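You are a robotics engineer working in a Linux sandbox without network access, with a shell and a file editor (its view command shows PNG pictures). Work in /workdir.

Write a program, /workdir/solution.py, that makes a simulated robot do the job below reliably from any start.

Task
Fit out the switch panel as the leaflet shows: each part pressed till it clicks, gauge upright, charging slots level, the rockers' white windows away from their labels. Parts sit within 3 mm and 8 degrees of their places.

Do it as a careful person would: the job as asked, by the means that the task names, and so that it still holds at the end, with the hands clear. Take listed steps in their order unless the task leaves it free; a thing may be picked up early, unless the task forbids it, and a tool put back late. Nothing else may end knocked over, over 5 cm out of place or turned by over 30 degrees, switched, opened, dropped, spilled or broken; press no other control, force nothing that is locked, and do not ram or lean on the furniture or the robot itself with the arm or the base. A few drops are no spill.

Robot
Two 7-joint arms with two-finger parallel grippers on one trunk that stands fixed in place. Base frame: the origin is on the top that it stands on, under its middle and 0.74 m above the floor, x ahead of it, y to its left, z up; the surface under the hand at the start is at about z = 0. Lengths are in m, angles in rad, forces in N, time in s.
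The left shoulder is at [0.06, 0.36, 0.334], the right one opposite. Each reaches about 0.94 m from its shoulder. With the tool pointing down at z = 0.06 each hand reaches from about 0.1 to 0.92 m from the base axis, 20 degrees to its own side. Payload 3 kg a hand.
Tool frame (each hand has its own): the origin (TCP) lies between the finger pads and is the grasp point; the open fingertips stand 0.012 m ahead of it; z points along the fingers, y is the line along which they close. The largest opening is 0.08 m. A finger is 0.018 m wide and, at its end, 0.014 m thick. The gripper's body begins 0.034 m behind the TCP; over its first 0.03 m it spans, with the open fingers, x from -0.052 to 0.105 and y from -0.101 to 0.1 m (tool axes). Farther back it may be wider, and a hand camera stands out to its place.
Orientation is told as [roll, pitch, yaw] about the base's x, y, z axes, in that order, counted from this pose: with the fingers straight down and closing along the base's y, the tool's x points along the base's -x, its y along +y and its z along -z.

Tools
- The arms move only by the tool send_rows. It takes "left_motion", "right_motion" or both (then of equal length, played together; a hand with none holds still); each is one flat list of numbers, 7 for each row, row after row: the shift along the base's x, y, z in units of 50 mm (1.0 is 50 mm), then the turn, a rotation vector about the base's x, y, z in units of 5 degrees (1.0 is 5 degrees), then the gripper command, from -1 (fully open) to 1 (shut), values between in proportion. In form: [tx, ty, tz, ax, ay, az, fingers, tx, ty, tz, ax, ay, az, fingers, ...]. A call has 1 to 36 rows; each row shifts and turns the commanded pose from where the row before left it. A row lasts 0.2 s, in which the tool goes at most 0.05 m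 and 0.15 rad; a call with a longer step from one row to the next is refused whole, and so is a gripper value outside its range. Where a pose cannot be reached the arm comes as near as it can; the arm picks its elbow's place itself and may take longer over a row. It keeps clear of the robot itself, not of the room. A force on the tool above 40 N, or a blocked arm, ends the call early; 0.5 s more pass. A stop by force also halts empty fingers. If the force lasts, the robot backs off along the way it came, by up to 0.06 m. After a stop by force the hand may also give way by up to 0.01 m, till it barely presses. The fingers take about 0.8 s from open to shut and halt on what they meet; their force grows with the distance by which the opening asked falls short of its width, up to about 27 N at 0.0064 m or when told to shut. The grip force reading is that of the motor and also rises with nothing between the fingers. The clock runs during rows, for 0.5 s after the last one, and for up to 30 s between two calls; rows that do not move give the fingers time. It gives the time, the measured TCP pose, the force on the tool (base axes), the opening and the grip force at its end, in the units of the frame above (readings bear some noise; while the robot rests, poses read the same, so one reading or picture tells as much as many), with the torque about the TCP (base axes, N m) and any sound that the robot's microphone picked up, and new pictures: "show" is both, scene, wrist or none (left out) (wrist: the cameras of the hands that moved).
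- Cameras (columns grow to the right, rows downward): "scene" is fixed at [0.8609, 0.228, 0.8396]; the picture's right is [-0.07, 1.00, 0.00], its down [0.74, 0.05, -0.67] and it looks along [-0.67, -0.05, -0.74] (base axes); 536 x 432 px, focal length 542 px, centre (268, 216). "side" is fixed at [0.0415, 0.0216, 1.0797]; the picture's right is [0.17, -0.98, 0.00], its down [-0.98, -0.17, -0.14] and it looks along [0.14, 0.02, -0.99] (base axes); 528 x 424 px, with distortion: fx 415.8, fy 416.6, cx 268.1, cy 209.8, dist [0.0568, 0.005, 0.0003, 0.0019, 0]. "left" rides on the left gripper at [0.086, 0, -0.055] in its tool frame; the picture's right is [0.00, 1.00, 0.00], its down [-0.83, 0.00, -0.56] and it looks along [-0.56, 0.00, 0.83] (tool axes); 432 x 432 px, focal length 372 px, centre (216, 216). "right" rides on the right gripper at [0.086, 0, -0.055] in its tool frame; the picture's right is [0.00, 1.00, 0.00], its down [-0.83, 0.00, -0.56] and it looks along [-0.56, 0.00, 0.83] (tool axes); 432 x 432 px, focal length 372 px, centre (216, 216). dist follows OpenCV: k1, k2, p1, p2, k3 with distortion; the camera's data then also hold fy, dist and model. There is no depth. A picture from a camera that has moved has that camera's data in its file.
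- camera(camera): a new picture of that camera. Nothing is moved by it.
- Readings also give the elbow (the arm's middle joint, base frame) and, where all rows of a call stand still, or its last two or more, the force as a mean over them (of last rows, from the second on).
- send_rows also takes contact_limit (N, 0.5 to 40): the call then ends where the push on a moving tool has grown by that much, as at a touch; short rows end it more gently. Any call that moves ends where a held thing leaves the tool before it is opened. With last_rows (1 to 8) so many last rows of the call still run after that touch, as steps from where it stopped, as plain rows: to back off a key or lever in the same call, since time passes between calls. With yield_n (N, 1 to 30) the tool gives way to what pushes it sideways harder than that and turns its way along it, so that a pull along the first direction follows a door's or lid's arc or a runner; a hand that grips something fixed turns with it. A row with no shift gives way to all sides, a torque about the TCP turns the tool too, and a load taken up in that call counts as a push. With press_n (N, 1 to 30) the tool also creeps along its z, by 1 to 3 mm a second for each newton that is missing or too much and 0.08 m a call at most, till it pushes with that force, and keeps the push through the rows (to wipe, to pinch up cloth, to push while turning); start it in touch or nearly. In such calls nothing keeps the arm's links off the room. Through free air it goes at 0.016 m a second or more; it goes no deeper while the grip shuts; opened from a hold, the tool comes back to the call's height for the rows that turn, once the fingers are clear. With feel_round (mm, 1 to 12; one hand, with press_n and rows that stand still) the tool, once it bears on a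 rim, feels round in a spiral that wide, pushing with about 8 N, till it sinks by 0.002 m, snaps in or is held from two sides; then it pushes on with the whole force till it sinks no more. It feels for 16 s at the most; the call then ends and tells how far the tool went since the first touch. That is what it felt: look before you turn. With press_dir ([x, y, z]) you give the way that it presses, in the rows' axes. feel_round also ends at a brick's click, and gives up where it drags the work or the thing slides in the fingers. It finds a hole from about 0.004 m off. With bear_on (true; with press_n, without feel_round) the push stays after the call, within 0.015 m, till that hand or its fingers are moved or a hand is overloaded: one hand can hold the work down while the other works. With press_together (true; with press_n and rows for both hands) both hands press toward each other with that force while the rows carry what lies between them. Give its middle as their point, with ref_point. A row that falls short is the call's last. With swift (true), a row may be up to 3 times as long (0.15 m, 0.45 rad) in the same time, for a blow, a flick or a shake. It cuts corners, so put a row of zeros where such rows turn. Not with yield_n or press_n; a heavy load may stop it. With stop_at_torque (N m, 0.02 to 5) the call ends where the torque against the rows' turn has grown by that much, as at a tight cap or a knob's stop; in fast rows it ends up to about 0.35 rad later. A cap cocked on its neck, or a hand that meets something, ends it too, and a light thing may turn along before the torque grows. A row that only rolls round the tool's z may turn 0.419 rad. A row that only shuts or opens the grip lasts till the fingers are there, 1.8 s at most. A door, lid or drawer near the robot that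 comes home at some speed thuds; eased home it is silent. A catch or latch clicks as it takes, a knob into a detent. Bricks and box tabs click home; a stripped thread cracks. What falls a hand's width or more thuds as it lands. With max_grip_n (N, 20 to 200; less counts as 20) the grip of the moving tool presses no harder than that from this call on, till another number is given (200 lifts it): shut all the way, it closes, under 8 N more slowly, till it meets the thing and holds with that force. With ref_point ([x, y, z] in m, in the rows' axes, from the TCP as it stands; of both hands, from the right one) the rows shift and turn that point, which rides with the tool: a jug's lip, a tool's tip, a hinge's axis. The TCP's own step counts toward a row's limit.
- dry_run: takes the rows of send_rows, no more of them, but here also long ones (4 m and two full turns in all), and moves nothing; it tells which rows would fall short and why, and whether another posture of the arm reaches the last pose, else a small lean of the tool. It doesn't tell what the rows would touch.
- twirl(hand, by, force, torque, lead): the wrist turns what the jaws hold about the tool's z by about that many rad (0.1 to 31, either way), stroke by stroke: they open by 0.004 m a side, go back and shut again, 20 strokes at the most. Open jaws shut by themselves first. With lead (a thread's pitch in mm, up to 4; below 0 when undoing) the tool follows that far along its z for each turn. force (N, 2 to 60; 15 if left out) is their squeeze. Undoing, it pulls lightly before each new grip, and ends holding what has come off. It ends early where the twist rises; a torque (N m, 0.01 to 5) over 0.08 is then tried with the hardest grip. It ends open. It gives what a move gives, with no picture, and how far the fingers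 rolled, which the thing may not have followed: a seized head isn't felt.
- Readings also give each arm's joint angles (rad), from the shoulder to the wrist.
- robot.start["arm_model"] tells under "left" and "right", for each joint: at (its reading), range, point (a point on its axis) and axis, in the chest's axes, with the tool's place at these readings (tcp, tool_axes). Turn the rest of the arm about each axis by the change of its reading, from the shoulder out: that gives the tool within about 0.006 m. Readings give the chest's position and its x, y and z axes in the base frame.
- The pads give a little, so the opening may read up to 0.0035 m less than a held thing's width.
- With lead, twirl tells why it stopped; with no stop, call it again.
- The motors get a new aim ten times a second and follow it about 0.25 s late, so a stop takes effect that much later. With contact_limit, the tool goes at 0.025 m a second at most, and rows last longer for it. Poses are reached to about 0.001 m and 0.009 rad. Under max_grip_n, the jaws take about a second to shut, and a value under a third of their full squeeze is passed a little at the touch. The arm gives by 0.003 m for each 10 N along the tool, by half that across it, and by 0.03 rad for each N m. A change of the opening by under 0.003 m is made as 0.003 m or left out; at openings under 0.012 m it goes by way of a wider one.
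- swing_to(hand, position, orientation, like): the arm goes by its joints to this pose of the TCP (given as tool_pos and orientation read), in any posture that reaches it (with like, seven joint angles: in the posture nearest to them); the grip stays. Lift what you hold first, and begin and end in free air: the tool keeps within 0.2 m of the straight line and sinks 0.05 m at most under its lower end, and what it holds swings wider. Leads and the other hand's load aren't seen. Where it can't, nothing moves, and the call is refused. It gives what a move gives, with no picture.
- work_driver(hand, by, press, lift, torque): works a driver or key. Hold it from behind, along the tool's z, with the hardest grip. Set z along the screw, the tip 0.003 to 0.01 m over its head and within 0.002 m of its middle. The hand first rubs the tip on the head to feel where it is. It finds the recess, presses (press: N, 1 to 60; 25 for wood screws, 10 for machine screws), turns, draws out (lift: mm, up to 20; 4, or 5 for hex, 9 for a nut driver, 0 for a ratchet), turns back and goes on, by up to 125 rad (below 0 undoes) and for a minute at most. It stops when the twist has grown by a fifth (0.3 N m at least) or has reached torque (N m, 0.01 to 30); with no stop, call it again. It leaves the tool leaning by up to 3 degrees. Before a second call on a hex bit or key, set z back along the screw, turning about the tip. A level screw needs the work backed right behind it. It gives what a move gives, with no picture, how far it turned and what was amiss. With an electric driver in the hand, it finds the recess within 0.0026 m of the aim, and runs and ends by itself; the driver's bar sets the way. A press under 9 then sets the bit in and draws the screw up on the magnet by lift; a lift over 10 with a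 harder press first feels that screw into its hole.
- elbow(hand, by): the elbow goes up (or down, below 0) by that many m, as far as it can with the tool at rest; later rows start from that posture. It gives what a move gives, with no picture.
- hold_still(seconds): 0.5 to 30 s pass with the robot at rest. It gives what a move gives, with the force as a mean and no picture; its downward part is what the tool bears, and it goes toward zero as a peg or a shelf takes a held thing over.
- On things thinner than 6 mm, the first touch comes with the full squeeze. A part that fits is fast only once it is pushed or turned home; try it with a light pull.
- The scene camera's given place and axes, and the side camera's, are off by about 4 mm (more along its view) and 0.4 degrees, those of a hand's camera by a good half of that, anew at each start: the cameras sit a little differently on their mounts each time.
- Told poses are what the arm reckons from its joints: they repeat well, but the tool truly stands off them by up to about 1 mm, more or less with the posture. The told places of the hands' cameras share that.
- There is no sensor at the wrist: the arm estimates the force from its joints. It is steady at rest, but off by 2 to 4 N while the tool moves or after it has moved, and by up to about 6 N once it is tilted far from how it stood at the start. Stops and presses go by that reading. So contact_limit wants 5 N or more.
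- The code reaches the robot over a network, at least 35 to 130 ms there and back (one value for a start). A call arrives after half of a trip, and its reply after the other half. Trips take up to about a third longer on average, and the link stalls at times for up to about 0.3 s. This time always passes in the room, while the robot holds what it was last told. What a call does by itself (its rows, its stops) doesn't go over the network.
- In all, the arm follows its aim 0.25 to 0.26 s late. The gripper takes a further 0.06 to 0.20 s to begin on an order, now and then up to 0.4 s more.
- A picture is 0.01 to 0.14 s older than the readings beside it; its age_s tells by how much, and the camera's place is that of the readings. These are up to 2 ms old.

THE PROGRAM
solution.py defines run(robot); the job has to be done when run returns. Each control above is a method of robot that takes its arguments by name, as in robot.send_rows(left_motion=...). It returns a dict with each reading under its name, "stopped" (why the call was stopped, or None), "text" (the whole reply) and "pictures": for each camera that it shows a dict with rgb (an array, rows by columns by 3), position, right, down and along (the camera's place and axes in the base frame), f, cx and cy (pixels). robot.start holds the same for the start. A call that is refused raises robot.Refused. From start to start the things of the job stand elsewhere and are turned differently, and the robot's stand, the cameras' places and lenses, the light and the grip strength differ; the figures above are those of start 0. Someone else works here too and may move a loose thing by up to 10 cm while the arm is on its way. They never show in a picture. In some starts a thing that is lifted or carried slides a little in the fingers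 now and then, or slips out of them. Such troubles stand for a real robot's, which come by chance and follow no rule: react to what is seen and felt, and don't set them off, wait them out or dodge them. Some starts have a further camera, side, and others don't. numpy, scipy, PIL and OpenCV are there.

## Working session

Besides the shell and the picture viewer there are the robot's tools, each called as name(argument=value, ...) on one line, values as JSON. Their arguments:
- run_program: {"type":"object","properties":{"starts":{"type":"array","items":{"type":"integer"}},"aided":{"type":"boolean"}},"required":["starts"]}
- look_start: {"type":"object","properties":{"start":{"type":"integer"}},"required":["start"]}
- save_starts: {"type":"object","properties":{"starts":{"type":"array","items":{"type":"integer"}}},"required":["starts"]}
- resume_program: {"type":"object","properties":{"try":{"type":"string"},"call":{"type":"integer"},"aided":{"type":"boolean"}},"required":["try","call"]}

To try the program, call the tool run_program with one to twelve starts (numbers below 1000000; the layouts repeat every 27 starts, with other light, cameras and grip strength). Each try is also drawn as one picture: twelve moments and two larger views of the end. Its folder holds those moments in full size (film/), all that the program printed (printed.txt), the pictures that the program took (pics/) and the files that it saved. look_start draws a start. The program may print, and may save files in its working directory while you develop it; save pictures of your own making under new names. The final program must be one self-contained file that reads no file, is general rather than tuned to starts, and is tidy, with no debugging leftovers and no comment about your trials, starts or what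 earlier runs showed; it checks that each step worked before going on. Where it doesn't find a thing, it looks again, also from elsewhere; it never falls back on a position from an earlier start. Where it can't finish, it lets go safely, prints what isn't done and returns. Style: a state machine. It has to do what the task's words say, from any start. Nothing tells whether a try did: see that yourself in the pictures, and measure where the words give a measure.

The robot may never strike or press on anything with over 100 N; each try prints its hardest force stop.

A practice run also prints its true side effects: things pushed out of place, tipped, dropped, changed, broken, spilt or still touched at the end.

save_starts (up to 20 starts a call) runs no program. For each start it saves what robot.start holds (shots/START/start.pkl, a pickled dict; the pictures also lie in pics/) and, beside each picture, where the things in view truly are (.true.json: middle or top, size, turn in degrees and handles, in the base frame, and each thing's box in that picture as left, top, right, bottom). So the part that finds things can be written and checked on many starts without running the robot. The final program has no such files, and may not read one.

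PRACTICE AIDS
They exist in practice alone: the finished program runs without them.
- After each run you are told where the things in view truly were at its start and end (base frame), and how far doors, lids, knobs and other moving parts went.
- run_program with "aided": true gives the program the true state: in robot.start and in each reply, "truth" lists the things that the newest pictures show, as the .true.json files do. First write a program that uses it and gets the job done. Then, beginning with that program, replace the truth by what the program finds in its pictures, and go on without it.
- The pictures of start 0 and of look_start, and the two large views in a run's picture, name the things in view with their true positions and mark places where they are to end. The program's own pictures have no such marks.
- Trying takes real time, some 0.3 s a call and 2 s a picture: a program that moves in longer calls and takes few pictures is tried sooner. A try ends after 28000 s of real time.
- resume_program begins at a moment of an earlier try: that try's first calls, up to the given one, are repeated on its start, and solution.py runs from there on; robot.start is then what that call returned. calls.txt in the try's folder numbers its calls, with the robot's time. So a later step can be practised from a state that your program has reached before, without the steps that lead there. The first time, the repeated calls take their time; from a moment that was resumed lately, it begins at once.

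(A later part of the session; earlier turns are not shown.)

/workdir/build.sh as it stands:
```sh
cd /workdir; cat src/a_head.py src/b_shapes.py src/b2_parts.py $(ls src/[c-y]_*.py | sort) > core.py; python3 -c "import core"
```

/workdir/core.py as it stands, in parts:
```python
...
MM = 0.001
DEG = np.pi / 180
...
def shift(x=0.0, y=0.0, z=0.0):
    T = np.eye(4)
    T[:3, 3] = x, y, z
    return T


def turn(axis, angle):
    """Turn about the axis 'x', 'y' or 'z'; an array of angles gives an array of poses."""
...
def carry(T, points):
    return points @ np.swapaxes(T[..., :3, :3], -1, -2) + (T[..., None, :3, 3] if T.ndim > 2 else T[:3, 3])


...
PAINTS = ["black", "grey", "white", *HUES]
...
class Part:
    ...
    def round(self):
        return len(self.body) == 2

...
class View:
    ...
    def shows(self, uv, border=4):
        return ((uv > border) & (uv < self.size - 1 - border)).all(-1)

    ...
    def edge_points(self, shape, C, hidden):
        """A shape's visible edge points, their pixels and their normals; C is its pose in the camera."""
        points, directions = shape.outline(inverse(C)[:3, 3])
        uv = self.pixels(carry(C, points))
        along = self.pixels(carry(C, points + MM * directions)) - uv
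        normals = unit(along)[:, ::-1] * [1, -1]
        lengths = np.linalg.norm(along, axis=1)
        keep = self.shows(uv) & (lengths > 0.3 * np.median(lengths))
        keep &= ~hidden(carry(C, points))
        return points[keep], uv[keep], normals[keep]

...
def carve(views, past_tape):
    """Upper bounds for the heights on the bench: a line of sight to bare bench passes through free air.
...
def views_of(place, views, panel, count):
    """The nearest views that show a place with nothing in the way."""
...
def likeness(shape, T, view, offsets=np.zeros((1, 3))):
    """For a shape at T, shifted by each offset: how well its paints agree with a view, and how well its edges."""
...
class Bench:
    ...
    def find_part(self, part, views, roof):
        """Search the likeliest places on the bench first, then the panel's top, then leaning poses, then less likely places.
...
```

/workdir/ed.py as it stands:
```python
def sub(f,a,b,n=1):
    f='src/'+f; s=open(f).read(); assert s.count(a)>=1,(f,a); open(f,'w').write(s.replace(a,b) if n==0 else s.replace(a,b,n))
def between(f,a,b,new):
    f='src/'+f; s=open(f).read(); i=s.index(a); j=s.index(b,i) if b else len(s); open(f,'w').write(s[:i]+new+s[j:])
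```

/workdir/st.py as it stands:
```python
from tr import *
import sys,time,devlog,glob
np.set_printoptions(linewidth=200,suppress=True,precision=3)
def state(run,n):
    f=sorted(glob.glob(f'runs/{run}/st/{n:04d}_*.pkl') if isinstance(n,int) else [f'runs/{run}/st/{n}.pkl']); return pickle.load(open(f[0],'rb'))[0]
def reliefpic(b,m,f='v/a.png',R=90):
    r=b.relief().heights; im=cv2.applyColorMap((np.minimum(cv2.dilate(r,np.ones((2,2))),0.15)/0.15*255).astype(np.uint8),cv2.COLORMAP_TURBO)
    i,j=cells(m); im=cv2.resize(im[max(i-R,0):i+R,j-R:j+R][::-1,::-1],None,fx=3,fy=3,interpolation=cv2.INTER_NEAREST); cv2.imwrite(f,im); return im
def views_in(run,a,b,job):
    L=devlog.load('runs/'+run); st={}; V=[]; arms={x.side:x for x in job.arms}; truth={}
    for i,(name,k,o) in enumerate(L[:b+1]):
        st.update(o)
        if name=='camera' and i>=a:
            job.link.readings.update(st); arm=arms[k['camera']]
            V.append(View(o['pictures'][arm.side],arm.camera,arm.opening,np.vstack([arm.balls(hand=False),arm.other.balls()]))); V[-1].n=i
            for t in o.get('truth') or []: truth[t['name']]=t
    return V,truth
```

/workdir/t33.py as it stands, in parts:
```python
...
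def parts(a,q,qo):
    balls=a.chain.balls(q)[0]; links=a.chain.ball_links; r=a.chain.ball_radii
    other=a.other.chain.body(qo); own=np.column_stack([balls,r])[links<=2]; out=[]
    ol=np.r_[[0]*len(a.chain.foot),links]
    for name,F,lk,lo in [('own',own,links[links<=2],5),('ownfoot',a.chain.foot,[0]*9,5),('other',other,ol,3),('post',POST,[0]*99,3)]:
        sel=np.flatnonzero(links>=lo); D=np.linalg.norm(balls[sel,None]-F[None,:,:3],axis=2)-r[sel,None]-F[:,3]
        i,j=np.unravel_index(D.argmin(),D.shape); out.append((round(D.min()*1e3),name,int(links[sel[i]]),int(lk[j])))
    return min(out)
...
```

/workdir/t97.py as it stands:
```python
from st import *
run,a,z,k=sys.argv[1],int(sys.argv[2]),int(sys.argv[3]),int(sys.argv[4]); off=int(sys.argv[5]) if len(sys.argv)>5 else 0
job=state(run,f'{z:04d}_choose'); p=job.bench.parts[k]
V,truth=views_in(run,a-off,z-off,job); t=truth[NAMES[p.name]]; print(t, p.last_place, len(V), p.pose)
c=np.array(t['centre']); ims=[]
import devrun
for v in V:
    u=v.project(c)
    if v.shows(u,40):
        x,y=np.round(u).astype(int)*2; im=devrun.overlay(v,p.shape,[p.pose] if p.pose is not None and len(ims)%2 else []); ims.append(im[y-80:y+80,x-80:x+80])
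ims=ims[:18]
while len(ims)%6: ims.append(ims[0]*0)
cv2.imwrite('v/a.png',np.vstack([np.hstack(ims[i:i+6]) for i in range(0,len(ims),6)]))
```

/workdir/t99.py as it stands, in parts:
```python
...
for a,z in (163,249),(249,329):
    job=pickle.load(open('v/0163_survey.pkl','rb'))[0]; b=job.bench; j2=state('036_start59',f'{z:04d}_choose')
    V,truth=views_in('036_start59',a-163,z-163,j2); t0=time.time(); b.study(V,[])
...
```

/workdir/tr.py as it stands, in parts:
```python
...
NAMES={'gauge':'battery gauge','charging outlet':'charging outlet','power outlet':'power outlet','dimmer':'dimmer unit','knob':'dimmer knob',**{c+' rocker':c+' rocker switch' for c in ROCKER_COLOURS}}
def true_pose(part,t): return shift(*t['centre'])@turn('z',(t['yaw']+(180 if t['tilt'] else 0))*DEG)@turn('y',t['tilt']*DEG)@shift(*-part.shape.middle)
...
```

run_program(starts=[59,34,44,36,38,35], aided=true)

```text
start 59: the program ran to its end; ended at 1419 s after 903 calls; force stops 0; side effects: sp rocker green is still touched; picture: runs/038_start59/film.png
truly, at the start (base frame, m): switch panel middle [0.293, -0.134, 0.026], turned -1.0 degrees; battery gauge middle [0.467, -0.3, 0.02], turned -6.0 degrees; charging outlet middle [0.319, 0.1, 0.021], turned -150.0 degrees; power outlet middle [0.304, -0.354, 0.015], turned 131.0 degrees; dimmer unit middle [0.465, -0.403, 0.016], turned 122.0 degrees; dimmer knob middle [0.291, 0.032, 0.01], turned 177.0 degrees; yellow rocker switch middle [0.349, 0.189, 0.012], turned 169.0 degrees; blue rocker switch middle [0.233, 0.004, 0.012], turned -34.0 degrees; green rocker switch middle [0.103, 0.215, 0.012], turned 58.0 degrees; red rocker switch middle [0.42, 0.18, 0.012], turned -22.0 degrees; multimeter middle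 [0.93, 0.14, 0.177], turned 90.0 degrees; leaflet middle [0.562, -0.029, 0.133], turned -89.0 degrees; heat gun middle [0.892, -0.107, 0.193], turned 82.0 degrees; red hose tail middle [0.381, 0.39, 0.031], turned -90.0 degrees; strainer bowl middle [0.3, 0.305, 0.028], turned -90.0 degrees; yellow hose tail middle [0.327, 0.39, 0.031], turned -90.0 degrees
truly, at the end (base frame, m): switch panel middle [0.29, -0.134, 0.026], turned -1.0 degrees; battery gauge middle [0.205, -0.097, 0.043], turned 0.0 degrees; charging outlet middle [0.276, -0.097, 0.042], turned -180.0 degrees; power outlet middle [0.331, -0.098, 0.042], turned -18.0 degrees; dimmer unit middle [0.387, -0.099, 0.051], turned 179.0 degrees; dimmer knob middle [0.387, -0.099, 0.07], turned -135.0 degrees; yellow rocker switch middle [0.349, 0.189, 0.012], turned 169.0 degrees; blue rocker switch middle [0.233, 0.004, 0.012], turned -34.0 degrees; green rocker switch middle [0.343, -0.081, 0.234], turned 90.0 degrees; red rocker switch middle [0.374, -0.163, 0.046], turned -1.0 degrees; leaflet middle [0.562, -0.029, 0.133], turned -89.0 degrees; strainer bowl middle [0.3, 0.305, 0.028], turned -90.0 degrees; strainer screen middle [0.22, 0.305, 0.026], turned -90.0 degrees; yellow hose tail middle [0.327, 0.39, 0.031], turned -90.0 degrees; red hose tail middle [0.381, 0.39, 0.031], turned -90.0 degrees; blue hose tail middle [0.273, 0.39, 0.031], turned -90.0 degrees
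gauge: clicked, 0.2 mm and 0.4 degrees from its place
charging outlet: clicked, 1.7 mm and 0.7 degrees from its place
power outlet: clicked, 1.0 mm and 0.1 degrees from its place
Setback: the dimmer has to be handed over another way.
Setback: no clear route for the left arm.
dimmer: clicked, 1.6 mm and 0.6 degrees from its place
knob: clicked, 0.6 mm and 0.5 degrees from its place
red rocker: clicked, 1.0 mm and 0.9 degrees from its place
Setback: the green rocker slipped out of the right hand.
Setback: the green rocker slipped out of the left hand.
Setback: the green rocker cannot be made out in the right hand.
Setback: the green rocker has to be handed over another way.
Setback: the left fingers found 0 mm, not the green rocker.
Setback: there is no room to lay the green rocker down.
Setback: the left fingers found 0 mm, not the green rocker.
Setback: the left fingers found 0 mm, not the green rocker.

start 34: the program ran to its end; ended at 1588 s after 1015 calls; force stops 0; side effects: none; picture: runs/038_start34/film.png
truly, at the start (base frame, m): switch panel middle [0.229, -0.037, 0.026], turned 10.0 degrees; battery gauge middle [0.131, -0.208, 0.02], turned -127.0 degrees; charging outlet middle [0.422, -0.18, 0.021], turned -59.0 degrees; power outlet middle [0.363, -0.191, 0.015], turned 90.0 degrees; dimmer unit middle [0.413, -0.064, 0.016], turned 124.0 degrees; dimmer knob middle [0.423, -0.248, 0.01], turned -140.0 degrees; yellow rocker switch middle [0.252, 0.158, 0.012], turned 114.0 degrees; blue rocker switch middle [0.149, 0.227, 0.012], turned 161.0 degrees; green rocker switch middle [0.426, 0.268, 0.012], turned 55.0 degrees; red rocker switch middle [0.29, 0.269, 0.012], turned -147.0 degrees; leaflet middle [0.588, 0.015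, 0.133], turned -93.0 degrees; heat gun middle [0.892, -0.007, 0.193], turned 82.0 degrees; strainer bowl middle [0.3, 0.405, 0.028], turned -90.0 degrees; yellow hose tail middle [0.327, 0.49, 0.031], turned -90.0 degrees; strainer screen middle [0.22, 0.405, 0.026], turned -90.0 degrees; blue hose tail middle [0.273, 0.49, 0.031], turned -90.0 degrees
truly, at the end (base frame, m): switch panel middle [0.228, -0.037, 0.026], turned 10.0 degrees; battery gauge middle [0.137, -0.017, 0.043], turned 10.0 degrees; charging outlet middle [0.207, -0.004, 0.042], turned -169.0 degrees; power outlet middle [0.261, 0.006, 0.042], turned 23.0 degrees; dimmer unit middle [0.316, 0.016, 0.051], turned -170.0 degrees; dimmer knob middle [0.316, 0.016, 0.07], turned 64.0 degrees; yellow rocker switch middle [0.151, -0.079, 0.046], turned 10.0 degrees; blue rocker switch middle [0.206, -0.069, 0.046], turned 10.0 degrees; green rocker switch middle [0.261, -0.059, 0.046], turned 11.0 degrees; red rocker switch middle [0.316, -0.049, 0.046], turned 10.0 degrees
truly, parts that move: multimeter dial turns from 0 (shut) to 120 (open) degrees: 0 at the start, 0 to 0 on the way, 0 at the end
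gauge: clicked, 0.2 mm and 0.3 degrees from its place
charging outlet: clicked, 1.6 mm and 1.2 degrees from its place
power outlet: clicked, 1.1 mm and 0.4 degrees from its place
dimmer: clicked, 1.2 mm and 0.4 degrees from its place
knob: clicked, 0.2 mm and 0.2 degrees from its place
red rocker: clicked, 0.8 mm and 1.0 degrees from its place
green rocker: clicked, 0.8 mm and 1.0 degrees from its place
blue rocker: no click, 0.9 mm and 0.7 degrees from its place
blue rocker: clicked, 0.8 mm and 0.6 degrees from its place
Setback: the yellow rocker slipped out of the left hand.
Setback: the right arm fell short.
Setback: the yellow rocker is not in sight.
Setback: the yellow rocker slipped out of the right hand.
yellow rocker: clicked, 0.3 mm and 2.2 degrees from its place
All parts are fitted and have clicked.

start 44: the program ran to its end; ended at 1768 s after 1132 calls; force stops 0; side effects: none; picture: runs/038_start44/film.png
truly, at the start (base frame, m): switch panel middle [0.27, 0.085, 0.026], turned -90.0 degrees; battery gauge middle [0.102, -0.053, 0.02], turned -172.0 degrees; charging outlet middle [0.387, 0.217, 0.021], turned -13.0 degrees; power outlet middle [0.366, -0.119, 0.015], turned 6.0 degrees; dimmer unit middle [0.133, -0.177, 0.016], turned 2.0 degrees; dimmer knob middle [0.344, -0.236, 0.01], turned 45.0 degrees; yellow rocker switch middle [0.198, 0.262, 0.012], turned -60.0 degrees; blue rocker switch middle [0.114, 0.069, 0.012], turned 128.0 degrees; green rocker switch middle [0.105, 0.216, 0.012], turned 85.0 degrees; red rocker switch middle [0.299, 0.321, 0.012], turned 143.0 degrees; leaflet middle [0.562, 0.032, 0.133], turned -80.0 degrees; red hose tail middle [0.381, 0.54, 0.031], turned -90.0 degrees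; yellow hose tail middle [0.327, 0.54, 0.031], turned -90.0 degrees; strainer bowl middle [0.3, 0.455, 0.028], turned -90.0 degrees; blue hose tail middle [0.273, 0.54, 0.031], turned -90.0 degrees; hose tail holder middle [0.3, 0.54, 0.01], turned -90.0 degrees
truly, at the end (base frame, m): switch panel middle [0.27, 0.087, 0.026], turned -90.0 degrees; battery gauge middle [0.307, 0.173, 0.043], turned -89.0 degrees; charging outlet middle [0.306, 0.102, 0.042], turned 90.0 degrees; power outlet middle [0.306, 0.047, 0.042], turned -93.0 degrees; dimmer unit middle [0.306, -0.009, 0.051], turned -180.0 degrees; dimmer knob middle [0.306, -0.009, 0.07], turned -43.0 degrees; yellow rocker switch middle [0.242, 0.171, 0.046], turned -90.0 degrees; blue rocker switch middle [0.242, 0.115, 0.046], turned -90.0 degrees; green rocker switch middle [0.242, 0.059, 0.046], turned -90.0 degrees; red rocker switch middle [0.242, 0.003, 0.046], turned -90.0 degrees
gauge: clicked, 0.2 mm and 1.6 degrees from its place
charging outlet: clicked, 0.9 mm and 0.6 degrees from its place
Setback: the power outlet slipped out of the right hand.
power outlet: clicked, 1.7 mm and 0.5 degrees from its place
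Setback: the dimmer slipped out of the left hand.
Setback: the dimmer slipped out of the right hand.
dimmer: clicked, 0.4 mm and 0.5 degrees from its place
knob: clicked, 0.8 mm and 0.2 degrees from its place
red rocker: clicked, 0.7 mm and 1.0 degrees from its place
green rocker: clicked, 0.7 mm and 0.5 degrees from its place
blue rocker: clicked, 0.6 mm and 0.4 degrees from its place
Setback: the yellow rocker slipped out of the left hand.
yellow rocker: clicked, 0.2 mm and 1.4 degrees from its place
All parts are fitted and have clicked.

start 36: the program ran to its end; ended at 1032 s after 646 calls; force stops 0; side effects: none; picture: runs/038_start36/film.png
truly, at the start (base frame, m): switch panel middle [0.27, -0.015, 0.026], turned -90.0 degrees; battery gauge middle [0.31, -0.21, 0.02], turned 10.0 degrees; charging outlet middle [0.449, -0.346, 0.021], turned -97.0 degrees; power outlet middle [0.113, -0.044, 0.015], turned 138.0 degrees; dimmer unit middle [0.45, -0.21, 0.016], turned 168.0 degrees; dimmer knob middle [0.383, -0.171, 0.01], turned 7.0 degrees; yellow rocker switch middle [0.104, 0.117, 0.012], turned 48.0 degrees; blue rocker switch middle [0.263, 0.217, 0.012], turned 169.0 degrees; green rocker switch middle [0.399, 0.079, 0.012], turned -128.0 degrees; red rocker switch middle [0.148, 0.195, 0.012], turned 106.0 degrees; leaflet middle [0.579, 0.08, 0.133], turned -85.0 degrees; rack back board middle [0.39, -0.495, 0.049], turned -90.0 degrees; rack upright middle [0.267, -0.378, 0.058], turned -90.0 degrees; rack upright middle [0.267, -0.43, 0.058], turned -90.0 degrees; back board holder middle [0.39, -0.495, 0.012], turned -90.0 degrees; rack upright middle [0.267, -0.482, 0.058], turned -90.0 degrees
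truly, at the end (base frame, m): switch panel middle [0.27, -0.012, 0.026], turned -90.0 degrees; battery gauge middle [0.306, 0.073, 0.043], turned -91.0 degrees; charging outlet middle [0.306, 0.002, 0.042], turned -89.0 degrees; power outlet middle [0.306, -0.053, 0.042], turned -75.0 degrees; dimmer unit middle [0.306, -0.109, 0.051], turned 90.0 degrees; dimmer knob middle [0.306, -0.109, 0.07], turned -88.0 degrees; yellow rocker switch middle [0.242, 0.072, 0.046], turned -90.0 degrees; blue rocker switch middle [0.242, 0.016, 0.046], turned -90.0 degrees; green rocker switch middle [0.242, -0.04, 0.046], turned -90.0 degrees; red rocker switch middle [0.242, -0.096, 0.046], turned -90.0 degrees
truly, parts that move: heat gun switch turns from -24 (shut) to 24 (open) degrees: -24 at the start, -24 to -24 on the way, -24 at the end; crimper release valve turns from 0 (shut) to 90 (open) degrees: 0 at the start, 0 to 0 on the way, 0 at the end
gauge: clicked, 0.2 mm and 0.3 degrees from its place
charging outlet: clicked, 1.2 mm and 0.8 degrees from its place
power outlet: clicked, 1.1 mm and 0.4 degrees from its place
dimmer: clicked, 0.8 mm and 0.4 degrees from its place
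knob: clicked, 1.1 mm and 0.4 degrees from its place
Setback: no clear route for the left arm.
red rocker: clicked, 0.7 mm and 0.7 degrees from its place
Setback: no clear route for the left arm.
green rocker: clicked, 0.9 mm and 0.8 degrees from its place
blue rocker: clicked, 0.9 mm and 1.3 degrees from its place
yellow rocker: no click, 0.9 mm and 1.8 degrees from its place
yellow rocker: clicked, 0.8 mm and 1.8 degrees from its place
All parts are fitted and have clicked.

start 38: the program ran to its end; ended at 1628 s after 983 calls; force stops 0; side effects: none; picture: runs/038_start38/film.png
truly, at the start (base frame, m): switch panel middle [0.213, 0.045, 0.026], turned 177.0 degrees; battery gauge middle [0.233, -0.136, 0.02], turned 2.0 degrees; charging outlet middle [0.27, -0.208, 0.021], turned -66.0 degrees; power outlet middle [0.364, -0.192, 0.015], turned -79.0 degrees; dimmer unit middle [0.35, -0.12, 0.016], turned 31.0 degrees; dimmer knob middle [0.099, -0.079, 0.01], turned -44.0 degrees; yellow rocker switch middle [0.309, 0.224, 0.012], turned -135.0 degrees; blue rocker switch middle [0.396, -0.007, 0.012], turned -149.0 degrees; green rocker switch middle [0.177, 0.221, 0.012], turned -83.0 degrees; red rocker switch middle [0.254, 0.339, 0.012], turned 85.0 degrees; heat gun switch middle [0.817, -0.074, 0.219], turned to -24.0 degrees (shut -24.0, open 24.0); bench rag middle [0.85, -0.207, 0.162], its own corners [[0.95, -0.238, 0.161], [0.95, -0.237, 0.163], [0.753, -0.236, 0.163], [0.751, -0.236, 0.161]], 66% lying open; heat gun middle [0.842, -0.007, 0.193], turned 82.0 degrees; leaflet middle [0.549, 0.035, 0.133], turned -90.0 degrees; multimeter middle [0.88, 0.24, 0.177], turned 90.0 degrees; red hose tail middle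 [0.331, 0.49, 0.031], turned -90.0 degrees
truly, at the end (base frame, m): switch panel middle [0.213, 0.045, 0.026], turned 177.0 degrees; battery gauge middle [0.297, 0.004, 0.043], turned 177.0 degrees; charging outlet middle [0.226, 0.008, 0.042], turned -3.0 degrees; power outlet middle [0.171, 0.011, 0.042], turned -127.0 degrees; dimmer unit middle [0.398, -0.483, 0.016], turned -29.0 degrees; dimmer knob middle [0.099, -0.079, 0.01], turned -44.0 degrees; yellow rocker switch middle [0.309, 0.224, 0.012], turned -135.0 degrees; blue rocker switch middle [0.396, -0.007, 0.012], turned -149.0 degrees; green rocker switch middle [0.177, 0.221, 0.012], turned -83.0 degrees; red rocker switch middle [0.254, 0.339, 0.012], turned 85.0 degrees
truly, parts that move: heat gun switch turns from -24 (shut) to 24 (open) degrees: -24 at the start, -24 to -24 on the way, -24 at the end; crimper release valve turns from 0 (shut) to 90 (open) degrees: 0 at the start, 0 to 0 on the way, 0 at the end
Setback: the gauge slipped out of the left hand.
Setback: the gauge slipped out of the left hand.
gauge: clicked, 0.2 mm and 0.4 degrees from its place
charging outlet: clicked, 1.4 mm and 0.3 degrees from its place
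power outlet: clicked, 1.1 mm and 0.3 degrees from its place
Setback: the panel is not where it was.
Setback: the panel is not where it was.
Setback: the dimmer slipped out of the right hand.
Setback: there is no room to pick the dimmer.
Setback: there is no room to pick the dimmer.
Setback: there is no room to pick the dimmer.
Setback: there is no room to pick the dimmer.
Setback: there is no room to pick the dimmer.

start 35: the program ran to its end; ended at 1427 s after 868 calls; force stops 0; side effects: none; picture: runs/038_start35/film.png
truly, at the start (base frame, m): switch panel middle [0.277, 0.127, 0.026], turned -177.0 degrees; battery gauge middle [0.368, -0.089, 0.02], turned 114.0 degrees; charging outlet middle [0.185, -0.126, 0.021], turned -161.0 degrees; power outlet middle [0.36, -0.167, 0.015], turned 120.0 degrees; dimmer unit middle [0.097, 0.059, 0.016], turned -81.0 degrees; dimmer knob middle [0.38, 0.007, 0.01], turned -71.0 degrees; yellow rocker switch middle [0.265, 0.259, 0.012], turned 173.0 degrees; blue rocker switch middle [0.411, 0.352, 0.012], turned -147.0 degrees; green rocker switch middle [0.372, 0.276, 0.012], turned -96.0 degrees; red rocker switch middle [0.235, 0.378, 0.012], turned 26.0 degrees; leaflet middle [0.573, 0.049, 0.133], turned -87.0 degrees; red hose tail middle [0.381, 0.54, 0.031], turned -90.0 degrees; yellow hose tail middle [0.327, 0.54, 0.031], turned -90.0 degrees; strainer bowl middle [0.3, 0.455, 0.028], turned -90.0 degrees; hose tail holder middle [0.3, 0.54, 0.01], turned -90.0 degrees; strainer screen middle [0.22, 0.455, 0.026], turned -90.0 degrees
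truly, at the end (base frame, m): switch panel middle [0.277, 0.126, 0.026], turned -177.0 degrees; battery gauge middle [0.364, 0.094, 0.043], turned -177.0 degrees; charging outlet middle [0.294, 0.091, 0.042], turned 3.0 degrees; power outlet middle [0.239, 0.088, 0.042], turned 126.0 degrees; dimmer unit middle [0.183, 0.085, 0.051], turned -177.0 degrees; dimmer knob middle [0.183, 0.085, 0.07], turned 115.0 degrees; yellow rocker switch middle [0.359, 0.158, 0.046], turned -177.0 degrees; blue rocker switch middle [0.303, 0.155, 0.046], turned -177.0 degrees; green rocker switch middle [0.247, 0.153, 0.046], turned -177.0 degrees; red rocker switch middle [0.192, 0.15, 0.046], turned -177.0 degrees
truly, parts that move: multimeter dial turns from 0 (shut) to 120 (open) degrees: -0 at the start, -0 to -0 on the way, -0 at the end; crimper pump lever turns from 0 (shut) to 40 (open) degrees: -0 at the start, -0 to -0 on the way, -0 at the end
gauge: clicked, 0.1 mm and 0.1 degrees from its place
charging outlet: clicked, 1.7 mm and 0.3 degrees from its place
power outlet: clicked, 1.2 mm and 0.1 degrees from its place
dimmer: clicked, 1.1 mm and 0.8 degrees from its place
knob: clicked, 0.1 mm and 0.1 degrees from its place
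Setback: the right arm cannot follow the planned way.
Setback: the red rocker slipped out of the right hand.
red rocker: clicked, 0.3 mm and 0.8 degrees from its place
green rocker: clicked, 0.9 mm and 1.1 degrees from its place
blue rocker: clicked, 0.9 mm and 0.6 degrees from its place
Setback: the yellow rocker slipped out of the right hand.
yellow rocker: no click, 1.0 mm and 0.8 degrees from its place
yellow rocker: clicked, 0.6 mm and 1.0 degrees from its place
All parts are fitted and have clicked.
```

```bash
cd /workdir; sed -n '/approach \[green/,$p' runs/038_start59/trace.txt | cut -c1-150 | grep -v recover
```

```text
446 t=656/881 approach [green rocker] right rough 3.0
457 t=687/901 inspect [green rocker]
      fit green  m 0.83 moved [-3.5  1.8  0.1] [-0.1 -0.   0.4] truth-err [-0.7  1.5  0.4] tilt 84/84 yaw -121/58.0
458 t=687/906 pick [green rocker] right rough 3.7
   !! the green rocker slipped out of the right hand
465 t=701/917 survey [green rocker]
543 t=817/1063 choose [green rocker]
543 t=817/1070 approach [green rocker] right rough 2.9
551 t=861/1098 inspect [green rocker]
      fit green  m 0.88 moved [0.1 2.8 0.2] [0.1 0.1 0.3] truth-err [0.3 2.1 0.5] tilt 85/84 yaw 74/75.0
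552 t=861/1102 pick [green rocker] right rough 2.3
558 t=873/1112 decide [green rocker]
558 t=873/1112 lay_down [green rocker]
572 t=895/1138 choose [green rocker]
572 t=895/1142 approach [green rocker] right body 14.1
579 t=910/1154 inspect [green rocker]
      fit green  m 0.96 moved [ 2.   0.2 -0.2] [ 0.1 -0.  -0.1] truth-err [0.2 0.9 0.1] tilt 84/84 yaw -177/-178.0
580 t=910/1156 pick [green rocker] right body 14.1
586 t=919/1164 decide [green rocker]
586 t=919/1165 hold_out [green rocker] left head 2.7
598 t=938/1189 hand_over [green rocker]
      fit green  m 0.73 moved [ 0.4 -1.7 -0.4] [1.  4.9 0.9] truth-err [ 1.3 -0.1  0.6] tilt 46/46 yaw -121/-120.0
      fit green  m 0.75 moved [-0.8  1.5  0.8] [-0.2 -0.4 -0.2] truth-err [0.5 1.7 0.6] tilt 46/46 yaw -121/-120.0
609 t=950/1205 decide [green rocker]
609 t=950/1205 carry_to_seat [green rocker] left head 1.4
618 t=964/1220 sight [green rocker]
      fit green  m 0.77 moved [-3.1 -0.2  6. ] [-0.2  1.   0.1] truth-err [ 3.4 -1.1 -0.8] tilt 1/1 yaw -1/-1.0
      fit panel m 0.99 moved [ 1.6 -1.9  1.2] [-0.3  0.1 -0.1] truth-err [ 1.6 -0.6  0.6] tilt 0/0 yaw -1/-1.0
   !! the green rocker slipped out of the left hand
622 t=968/1225 survey [green rocker]
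      fit green  m 0.69 moved [-3.1  3.   1.3] [-35.5 -26.8   5.7] truth-err [  39.1 1089.6  -40.7] tilt 127/84 yaw -143/0.0
      fit green  m 0.70 moved [-0.6  0.7 -1. ] [-0.2 -0.3 -0.1] truth-err [  38.5 1090.3  -41.8] tilt 127/84 yaw -143/0.0
      fit green  m 0.70 moved [ 0.4  1.7 -0.8] [21.2 15.3 -6.9] truth-err [  37.9 1091.2  -43.2] tilt 154/84 yaw 37/0.0
      fit green  m 0.71 moved [-0.4  0.5 -0.7] [ 0.2  0.1 -0.2] truth-err [  37.5 1091.7  -43.9] tilt 154/84 yaw 37/0.0
      fit green  m 0.64 moved [-1.   0.6  0.4] [22.5 10.9  8. ] truth-err [  39.5 1090.1  -41.9] tilt 25/84 yaw 37/0.0
      fit green  m 0.66 moved [-0.9 -0.4 -0.3] [-4.7  5.1  7.2] truth-err [  38.6 1089.8  -42.2] tilt 25/84 yaw 44/0.0
      fit green  m 0.62 moved [ 2.8  0.7 12.9] [ 2.2 14.3  1.1] truth-err [-11.2   2.6  -5. ] tilt 14/84 yaw 0/0.0
      fit green  m 0.60 moved [1.5 0.3 2.7] [ 0.4 -6.2 -0. ] truth-err [-9.6  2.9 -2.3] tilt 8/84 yaw 0/0.0
      fit green  m 0.58 moved [ 0.3 -0.5 -3.3] [-0.   4.6 -0.6] truth-err [ 1.4  0.  -3.1] tilt 89/84 yaw -5/0.0
      fit green  m 0.58 moved [-0.  0. -0.] [ 0.1 -0.  -0.1] truth-err [ 1.4  0.  -3.1] tilt 89/84 yaw 0/0.0
      fit green  m 0.47 moved [-9.3 -4.6 -3. ] [29.8 29.3 -3.5] truth-err [-4.8 -4.1  5.7] tilt 138/84 yaw 5/0.0
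      fit green  m 0.58 moved [-3.4  2.8 -5.1] [-19.7  -3.3   6.8] truth-err [-8.3 -1.3  0.6] tilt 152/84 yaw 1/0.0
      fit green  m 0.46 moved [-1.8  1.3 -5.2] [-0.5 -1.6 -0.7] truth-err [ 8.7 -1.2  3.4] tilt 2/84 yaw -1/0.0
      fit green  m 0.45 moved [ 0.1  1.8 -1.1] [-7.5 -0.5  0.6] truth-err [8.8 0.6 2.3] tilt 8/84 yaw 0/0.0
706 t=1091/1364 choose [green rocker]
706 t=1091/1375 approach [green rocker] right body 14.7
711 t=1129/1399 inspect [green rocker]
      fit green  m 0.51 moved [-4.4  0.3  0.3] [-3.3  6.6  2. ] truth-err [-12.7  -1.    0.8] tilt 146/84 yaw 1/0.0
712 t=1129/1401 pick [green rocker] right body 16.1
718 t=1138/1409 decide [green rocker]
718 t=1138/1409 hold_out [green rocker] left head 2.3
727 t=1150/1423 hand_over [green rocker]
      fit green  m 0.37 moved [ -2.8  -0.2 -10.6] [-0.8 -5.2 -0.3] truth-err [-0.1 -4.9 18.8] tilt 75/151 yaw 91/95.0
      fit green  m 0.44 moved [-1.9 -0.6 -0.9] [ -2.8 -47.2   2.9] truth-err [ 0.5 -3.  30.7] tilt 33/151 yaw 95/95.0
   !! the green rocker cannot be made out in the right hand
731 t=1154/1430 decide [green rocker]
731 t=1154/1430 hold_out [green rocker] left head 2.6
743 t=1170/1447 hand_over [green rocker]
      fit green  m 0.23 moved [-4.6 -0.2 -2.8] [-0.5 -3.5  0.2] truth-err [ 0.7  3.2 18.8] tilt 77/151 yaw 93/96.0
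      fit green  m 0.51 moved [-2.7 -1.6  0.1] [ -3.  -49.2   2.8] truth-err [ 2.  -2.5 32. ] tilt 31/151 yaw 95/96.0
   !! the green rocker has to be handed over another way
747 t=1174/1453 decide [green rocker]
747 t=1174/1454 hold_out [green rocker] left head 1.3
760 t=1194/1478 hand_over [green rocker]
      fit green  m 0.69 moved [ 4.7  0.7 -2.4] [-0.3 -6.2  0.2] truth-err [ 6.4 10.2 28. ] tilt 64/111 yaw -110/73.0
      fit green  m 0.61 moved [ 9.6 -0.2 -4.9] [  0.3 -11.    1.1] truth-err [ 4.5  4.2 28.6] tilt 59/111 yaw -112/73.0
      fit green  m 0.55 moved [ 4.9  0.2 -2.8] [-1.4 -7.1 -1.2] truth-err [ 3.5  4.8 29.1] tilt 57/111 yaw -110/73.0
      fit green  m 0.57 moved [-0.3  0.3  0.5] [-0.  -1.8  0.1] truth-err [ 7.3 10.6 28.4] tilt 62/111 yaw -110/73.0
   !! the left fingers found 0 mm, not the green rocker
771 t=1208/1497 decide [green rocker]
771 t=1208/1497 lay_down [green rocker]
   !! there is no room to lay the green rocker down
771 t=1208/1497 survey [green rocker]
861 t=1341/1681 choose [green rocker]
861 t=1341/1682 decide [green rocker]
861 t=1341/1684 hold_out [green rocker] left head 5.8
870 t=1377/1715 hand_over [green rocker]
      fit green  m 0.63 moved [-0.8  0.5  3.7] [ 4.4 -0.8 -0.4] truth-err [-0.   4.  28.9] tilt 48/123 yaw -88/91.0
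      fit green  m 0.52 moved [-2.8 -0.3  6.1] [  1.8 -23.4  -0.8] truth-err [ 0.7  2.4 32. ] tilt 26/123 yaw -86/91.0
      fit green  m 0.59 moved [ 1.5  2.2 -1. ] [ 0.8 -1.7  0.9] truth-err [-2.   2.2 28.9] tilt 47/123 yaw 91/91.0
      fit green  m 0.59 moved [-1.2  0.5  2.3] [  1.1 -14.    1.4] truth-err [ 0.   4.1 31.3] tilt 34/123 yaw 90/91.0
   !! the left fingers found 0 mm, not the green rocker
881 t=1390/1730 decide [green rocker]
881 t=1390/1731 hold_out [green rocker] left head 2.6
892 t=1406/1746 hand_over [green rocker]
      fit green  m 0.54 moved [-2.8 -0.9  2.6] [-0.7 -9.8 -0.5] truth-err [-2.   4.7 30.9] tilt 38/122 yaw 91/90.0
      fit green  m 0.65 moved [-1.2 -0.1  8.1] [ -0.7 -53.4   0.4] truth-err [-2.6 -2.  30.2] tilt 6/122 yaw 91/90.0
      fit green  m 0.60 moved [ 0.4 -1.6  1.5] [  0.4 -10.4   0.7] truth-err [-0.2  2.7 31.9] tilt 27/122 yaw 91/90.0
      fit green  m 0.59 moved [-2.3  0.3  7.4] [ -1.4 -32.2  -0.1] truth-err [-2.4  3.4 33.5] tilt 5/122 yaw 92/90.0
   !! the left fingers found 0 mm, not the green rocker
903 t=1419/1761 decide [green rocker]
```

```bash
cd /workdir && sed -n '/approach \[dimmer/,$p' runs/038_start38/trace.txt | cut -c1-150 | grep -v recover | head -48
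```

```text
383 t=645/753 approach [dimmer] left rough 0.4
393 t=661/764 inspect [dimmer]
      fit dimmer m 0.89 moved [-0.9  0.8 -0.1] [ 0.1 -0.  -0.3] truth-err [-1.4  0.4  0.3] tilt 77/76 yaw -149/31.0
394 t=661/767 pick [dimmer] left rough 0.1
400 t=670/773 decide [dimmer]
400 t=670/773 lay_down [dimmer]
411 t=684/794 choose [dimmer]
411 t=684/796 approach [dimmer] left body 18.7
415 t=691/800 inspect [dimmer]
      fit dimmer m 0.97 moved [-0.  -0.9 -0.1] [-0.1  0.   0.2] truth-err [-2.1 -1.4  0.3] tilt 76/76 yaw -120/60.0
416 t=691/804 pick [dimmer] left body 18.7
422 t=700/811 decide [dimmer]
422 t=700/811 hold_out [dimmer] right head 6.2
432 t=714/827 hand_over [dimmer]
      fit dimmer m 0.79 moved [ 0.6 -0.4 -0.5] [-0.3  3.2 -1.1] truth-err [-0.5 -1.2  0.5] tilt 44/43 yaw -60/120.0
      fit dimmer m 0.77 moved [ 0.8 -0.3 -0.5] [-1.3 -1.  -0.5] truth-err [-0.9 -0.4  0.7] tilt 43/43 yaw -58/120.0
443 t=724/842 decide [dimmer]
443 t=724/842 carry_to_seat [dimmer] right head 3.2
449 t=734/853 sight [dimmer]
      fit dimmer m 0.93 moved [-0.6  0.9  0.5] [1.6 0.2 0.8] truth-err [-1.  -0.7  0.1] tilt 1/2 yaw -5/175.0
      fit panel m 1.00 moved [-0.2  0.1  0.2] [0. 0. 0.] truth-err [-0.6 -1.1 -0.2] tilt 0/0 yaw 177/177.0
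453 t=737/858 align [dimmer]
      fit dimmer m 0.88 moved [-0.4 -0.1 -0.1] [ 0.  -0.2  0. ] truth-err [-1.6 -0.3  0.7] tilt 0/0 yaw -3/177.0
      fit panel m 0.00 moved [ 0. -0.  0.] [0. 0. 0.] truth-err [-0.6 -1.1 -0.5] tilt 0/0 yaw 177/177.0
   !! the panel is not where it was
455 t=740/862 survey [dimmer]
543 t=867/1059 choose [dimmer]
543 t=867/1060 decide [dimmer]
543 t=867/1060 carry_to_seat [dimmer] right head 7.5
549 t=900/1092 sight [dimmer]
      fit dimmer m 0.93 moved [-0.   0.1  0. ] [ 0.1  0.2 -0.5] truth-err [-1.2 -0.4  1. ] tilt 0/1 yaw -3/177.0
      fit panel m 1.00 moved [0.5 0.5 0.4] [ 0.1  0.1 -0. ] truth-err [-0.9 -1.1  0.1] tilt 0/0 yaw 177/177.0
553 t=903/1097 align [dimmer]
      fit dimmer m 0.84 moved [ 0.  -0.6  0.3] [-0.2 -0.4 -0. ] truth-err [-2.3 -0.2  0.4] tilt 1/0 yaw -3/177.0
      fit panel m 0.00 moved [0. 0. 0.] [ 0.  0. -0.] truth-err [-0.9 -1.  -0.5] tilt 0/0 yaw 177/177.0
   !! the panel is not where it was
555 t=905/1101 survey [dimmer]
   !! the dimmer slipped out of the right hand
558 t=910/1107 survey [dimmer]
642 t=1034/1230 choose [dimmer]
   !! there is no room to pick the dimmer
642 t=1034/1231 survey [dimmer]
      fit dimmer m 0.82 moved [ 0.2 -0.1  1.5] [-0.7  0.2  0.5] truth-err [-1.7 -1.4  1.9] tilt 76/76 yaw -32/-29.0
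      fit dimmer m 0.81 moved [-0. -0. -0.] [-0. -0.  0.] truth-err [-1.7 -1.4  1.9] tilt 76/76 yaw -32/-29.0
      fit dimmer m 0.57 moved [ 3.7  1.4 -2.4] [ -4.1  -9.4 -31.7] truth-err [-2.4650e+02  1.4219e+03 -5.0000e-01] tilt 149/76 yaw -19/-29.0
      fit dimmer m 0.57 moved [ 0.4 -0.3  0.2] [-0.3 -0.2 -2.3] truth-err [-2.4610e+02  1.4216e+03 -4.0000e-01] tilt 149/76 yaw -22/-29.0
      fit dimmer m 0.50 moved [ 5.4  4.2 -3.3] [ -2.5 -30.3 -29.8] truth-err [-244.8 1430.4   -2.9] tilt 94/76 yaw 7/-29.0
      fit dimmer m 0.53 moved [0.7 0.7 0.1] [ 0.4 -0.7 -2.2] truth-err [-244.1 1431.    -2.9] tilt 94/76 yaw 6/-29.0
```

View /workdir/runs/038_start38/film.png

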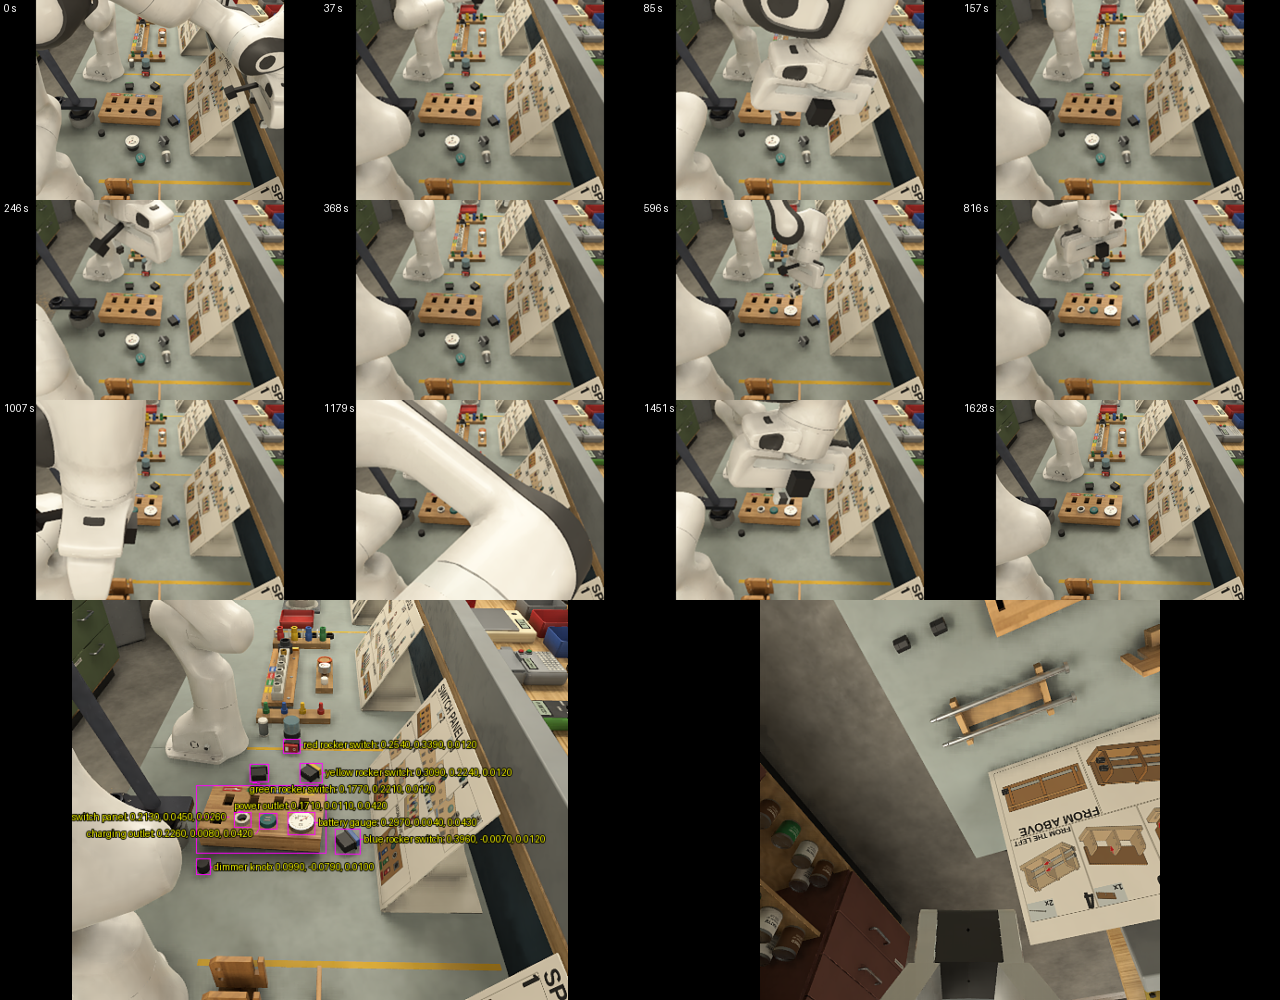

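```bash
cd /workdir && export OPENBLAS_NUM_THREADS=1 && ls runs/038_start38/fit | grep 045; ls runs/038_start59/fit | grep 071; python3 t97.py 038_start59 622 706 6; cp v/a.png v/c.png;  python3 t97.py 038_start38 558 642 3; python3 - <<'E'
import cv2,numpy as np,glob
fs=['runs/038_start38/fit/0454_align_pan.jpg','runs/038_start38/fit/0450_sight_pan.jpg','runs/038_start59/fit/0712_inspect_gre.jpg']
cv2.imwrite('/workdir/v/b.png',np.hstack([cv2.resize(cv2.imread(f),(480,480)) for f in fs]))
E
```

```text
0450_sight_dim.jpg
0450_sight_pan.jpg
0454_align_dim.jpg
0454_align_pan.jpg
0712_inspect_gre.jpg
{'name': 'green rocker switch', 'centre': [0.332, -0.164, 0.063], 'size': [0.026, 0.044, 0.041], 'yaw': 0.0, 'tilt': 84, 'foot_top_z': [0.048, 0.078]} [ 0.316 -0.162  0.117] 29 [[ 0.895 -0.05  -0.443  0.321]
 [ 0.02  -0.988  0.151 -0.164]
 [-0.445 -0.144 -0.884  0.058]
 [ 0.     0.     0.     1.   ]]
{'name': 'dimmer unit', 'centre': [0.398, -0.483, 0.016], 'size': [0.034, 0.034, 0.044], 'yaw': -29.0, 'tilt': 76, 'foot_top_z': [-0.005, 0.038]} [ 0.482 -0.477  0.396] 30 [[ 0.203  0.49   0.848  0.397]
 [-0.114  0.872 -0.476 -0.484]
 [-0.972  0.     0.233  0.016]
 [ 0.     0.     0.     1.   ]]
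```

View /workdir/v/b.png

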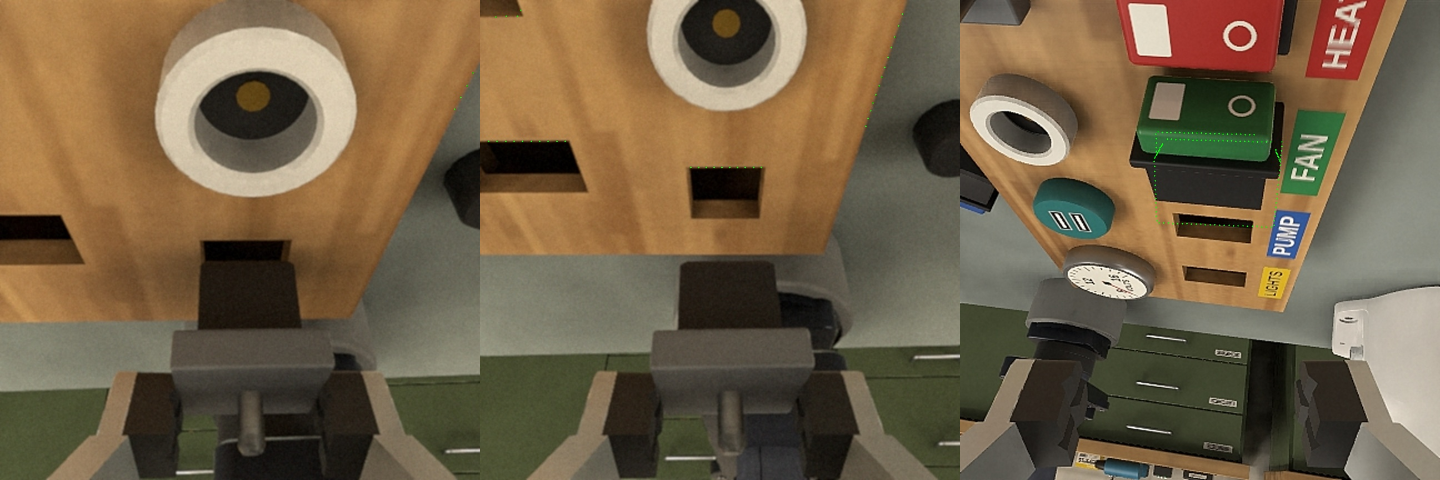

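View /workdir/v/c.png

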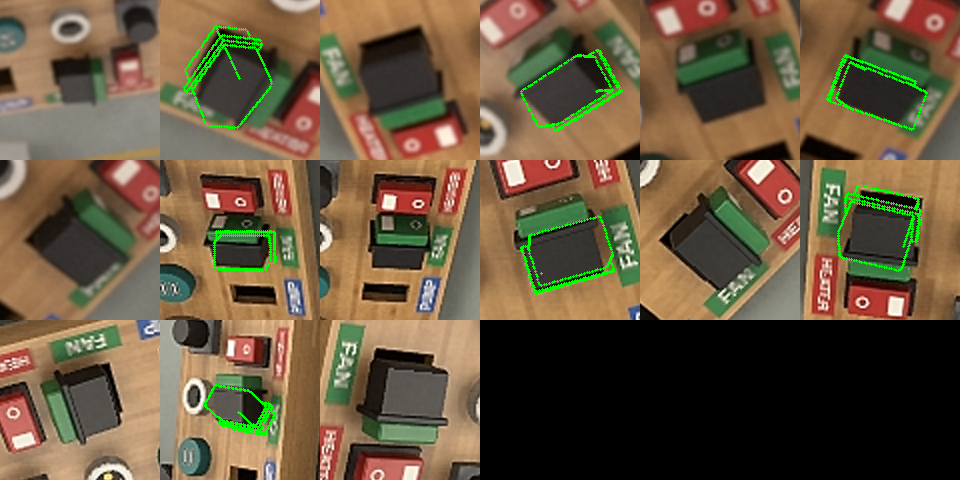

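View /workdir/v/a.png

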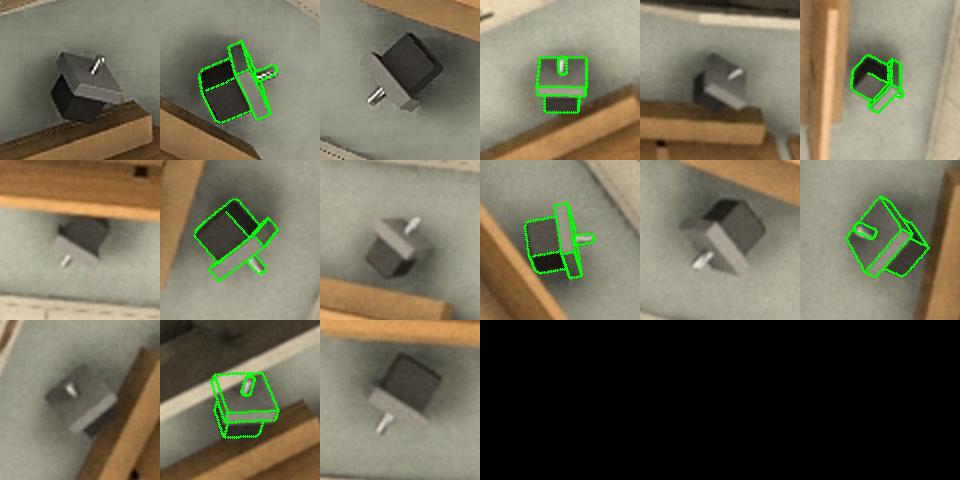

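```bash
cd /workdir && export OPENBLAS_NUM_THREADS=1 && python3 - <<'E'
from ed import *
sub('d_view.py','''        keep = self.shows(uv) & (lengths > 0.3 * np.median(lengths))
''','''        keep = self.shows(uv) & (lengths * carry(C, points)[:, 2] > 0.3 * MM * self.focal[0])
''')
E
sh build.sh; cat > t107.py <<'E'
from st import *
import core
run,a,z,k=sys.argv[1],int(sys.argv[2]),int(sys.argv[3]),int(sys.argv[4])
job=state(run,f'{z:04d}_choose'); b=job.bench; p=b.parts[k]
V,truth=views_in(run,a,z,job); t=truth[NAMES[p.name]]; c=np.array(t['centre'])
for q in sorted(b.parts,key=lambda part: -PAINTS.index(part.paint)):
    if not q.seated and PAINTS.index(q.paint)<=PAINTS.index(p.paint): q.pose=None
lp=core.likely_places; s0=core.settle
def spy(score,allowed,h,level):
    r=lp(score,allowed,h,level); print('level',level,'n',len(r),np.round((r-c)[:12,:2]*1e3).astype(int).tolist()); return r
def spy2(part,T,views,reach):
    T,m=s0(part,T,views,reach); d=carry(T,part.shape.middle)-c
    if np.linalg.norm(d)<0.04 or m>0.45: print('   ',round(m,2),np.round(d*1e3),round(np.arccos(T[2,2].clip(-1,1))/DEG),len(views))
    return T,m
core.likely_places=spy; core.settle=spy2
b.find_part(p,V,carve(V,False))
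T=true_pose(p,t)
for T in (T,shift(*c)@turn('z',np.pi)@shift(*-c)@T):
    vs=views_of(c*[1,1,0]+[0,0,0.051*(c[2]>0.05)],V,b.panel,4); print('true',s0(p,T,vs,4)[1],[np.round(np.ravel(likeness(p.shape,T,v)),2) for v in vs])
E
python3 t107.py 038_start59 622 706 6
```

```text
level 0 n 136 [[-101, 168], [17, 352], [-112, 556], [41, -48], [-122, 744], [17, 1116], [50, 1078], [155, -63], [316, -216], [-2, -51], [152, 21], [337, -152]]
    0.49 [  42. 1086.  -42.] 82 1
    0.52 [  39. 1090.  -42.] 0 1
    0.47 [-98. 161. -42.] 180 4
level 0.051000000000000004 n 2 [[14, -5], [-23, -32]]
    0.0 [-12.   1. -18.] 0 4
    0.53 [ 2. -1.  0.] 84 4
    0.42 [5. 1. 9.] 180 4
    0.25 [11. -2.  9.] 0 4
    0.37 [-10. -17.   0.] 84 4
    0.0 [ -7. -18.   9.] 82 4
    0.31 [ -5. -14.   9.] 180 4
    0.23 [32. -3.  9.] 82 4
    0.0 [ -8. -28.   9.] 0 4
    0.54 [  40. 1090.  -40.] 61 1
    0.6 [  37. 1092.  -44.] 154 1
    0.6 [  39. 1090.  -42.] 25 1
    0.0 [-10.   3.  -2.] 8 4
    0.54 [ 1.  0. -3.] 89 4
    0.55 [-8.  3.  0.] 154 4
    0.27 [9. 1. 2.] 8 4
true 0.0 [array([0.59, 0.16]), array([0.73, 0.19]), array([0.71, 0.14]), array([0.53, 0.08])]
true 0.45004345975946336 [array([0.91, 0.41]), array([0.75, 0.38]), array([0.78, 0.28]), array([0.84, 0.39])]
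```

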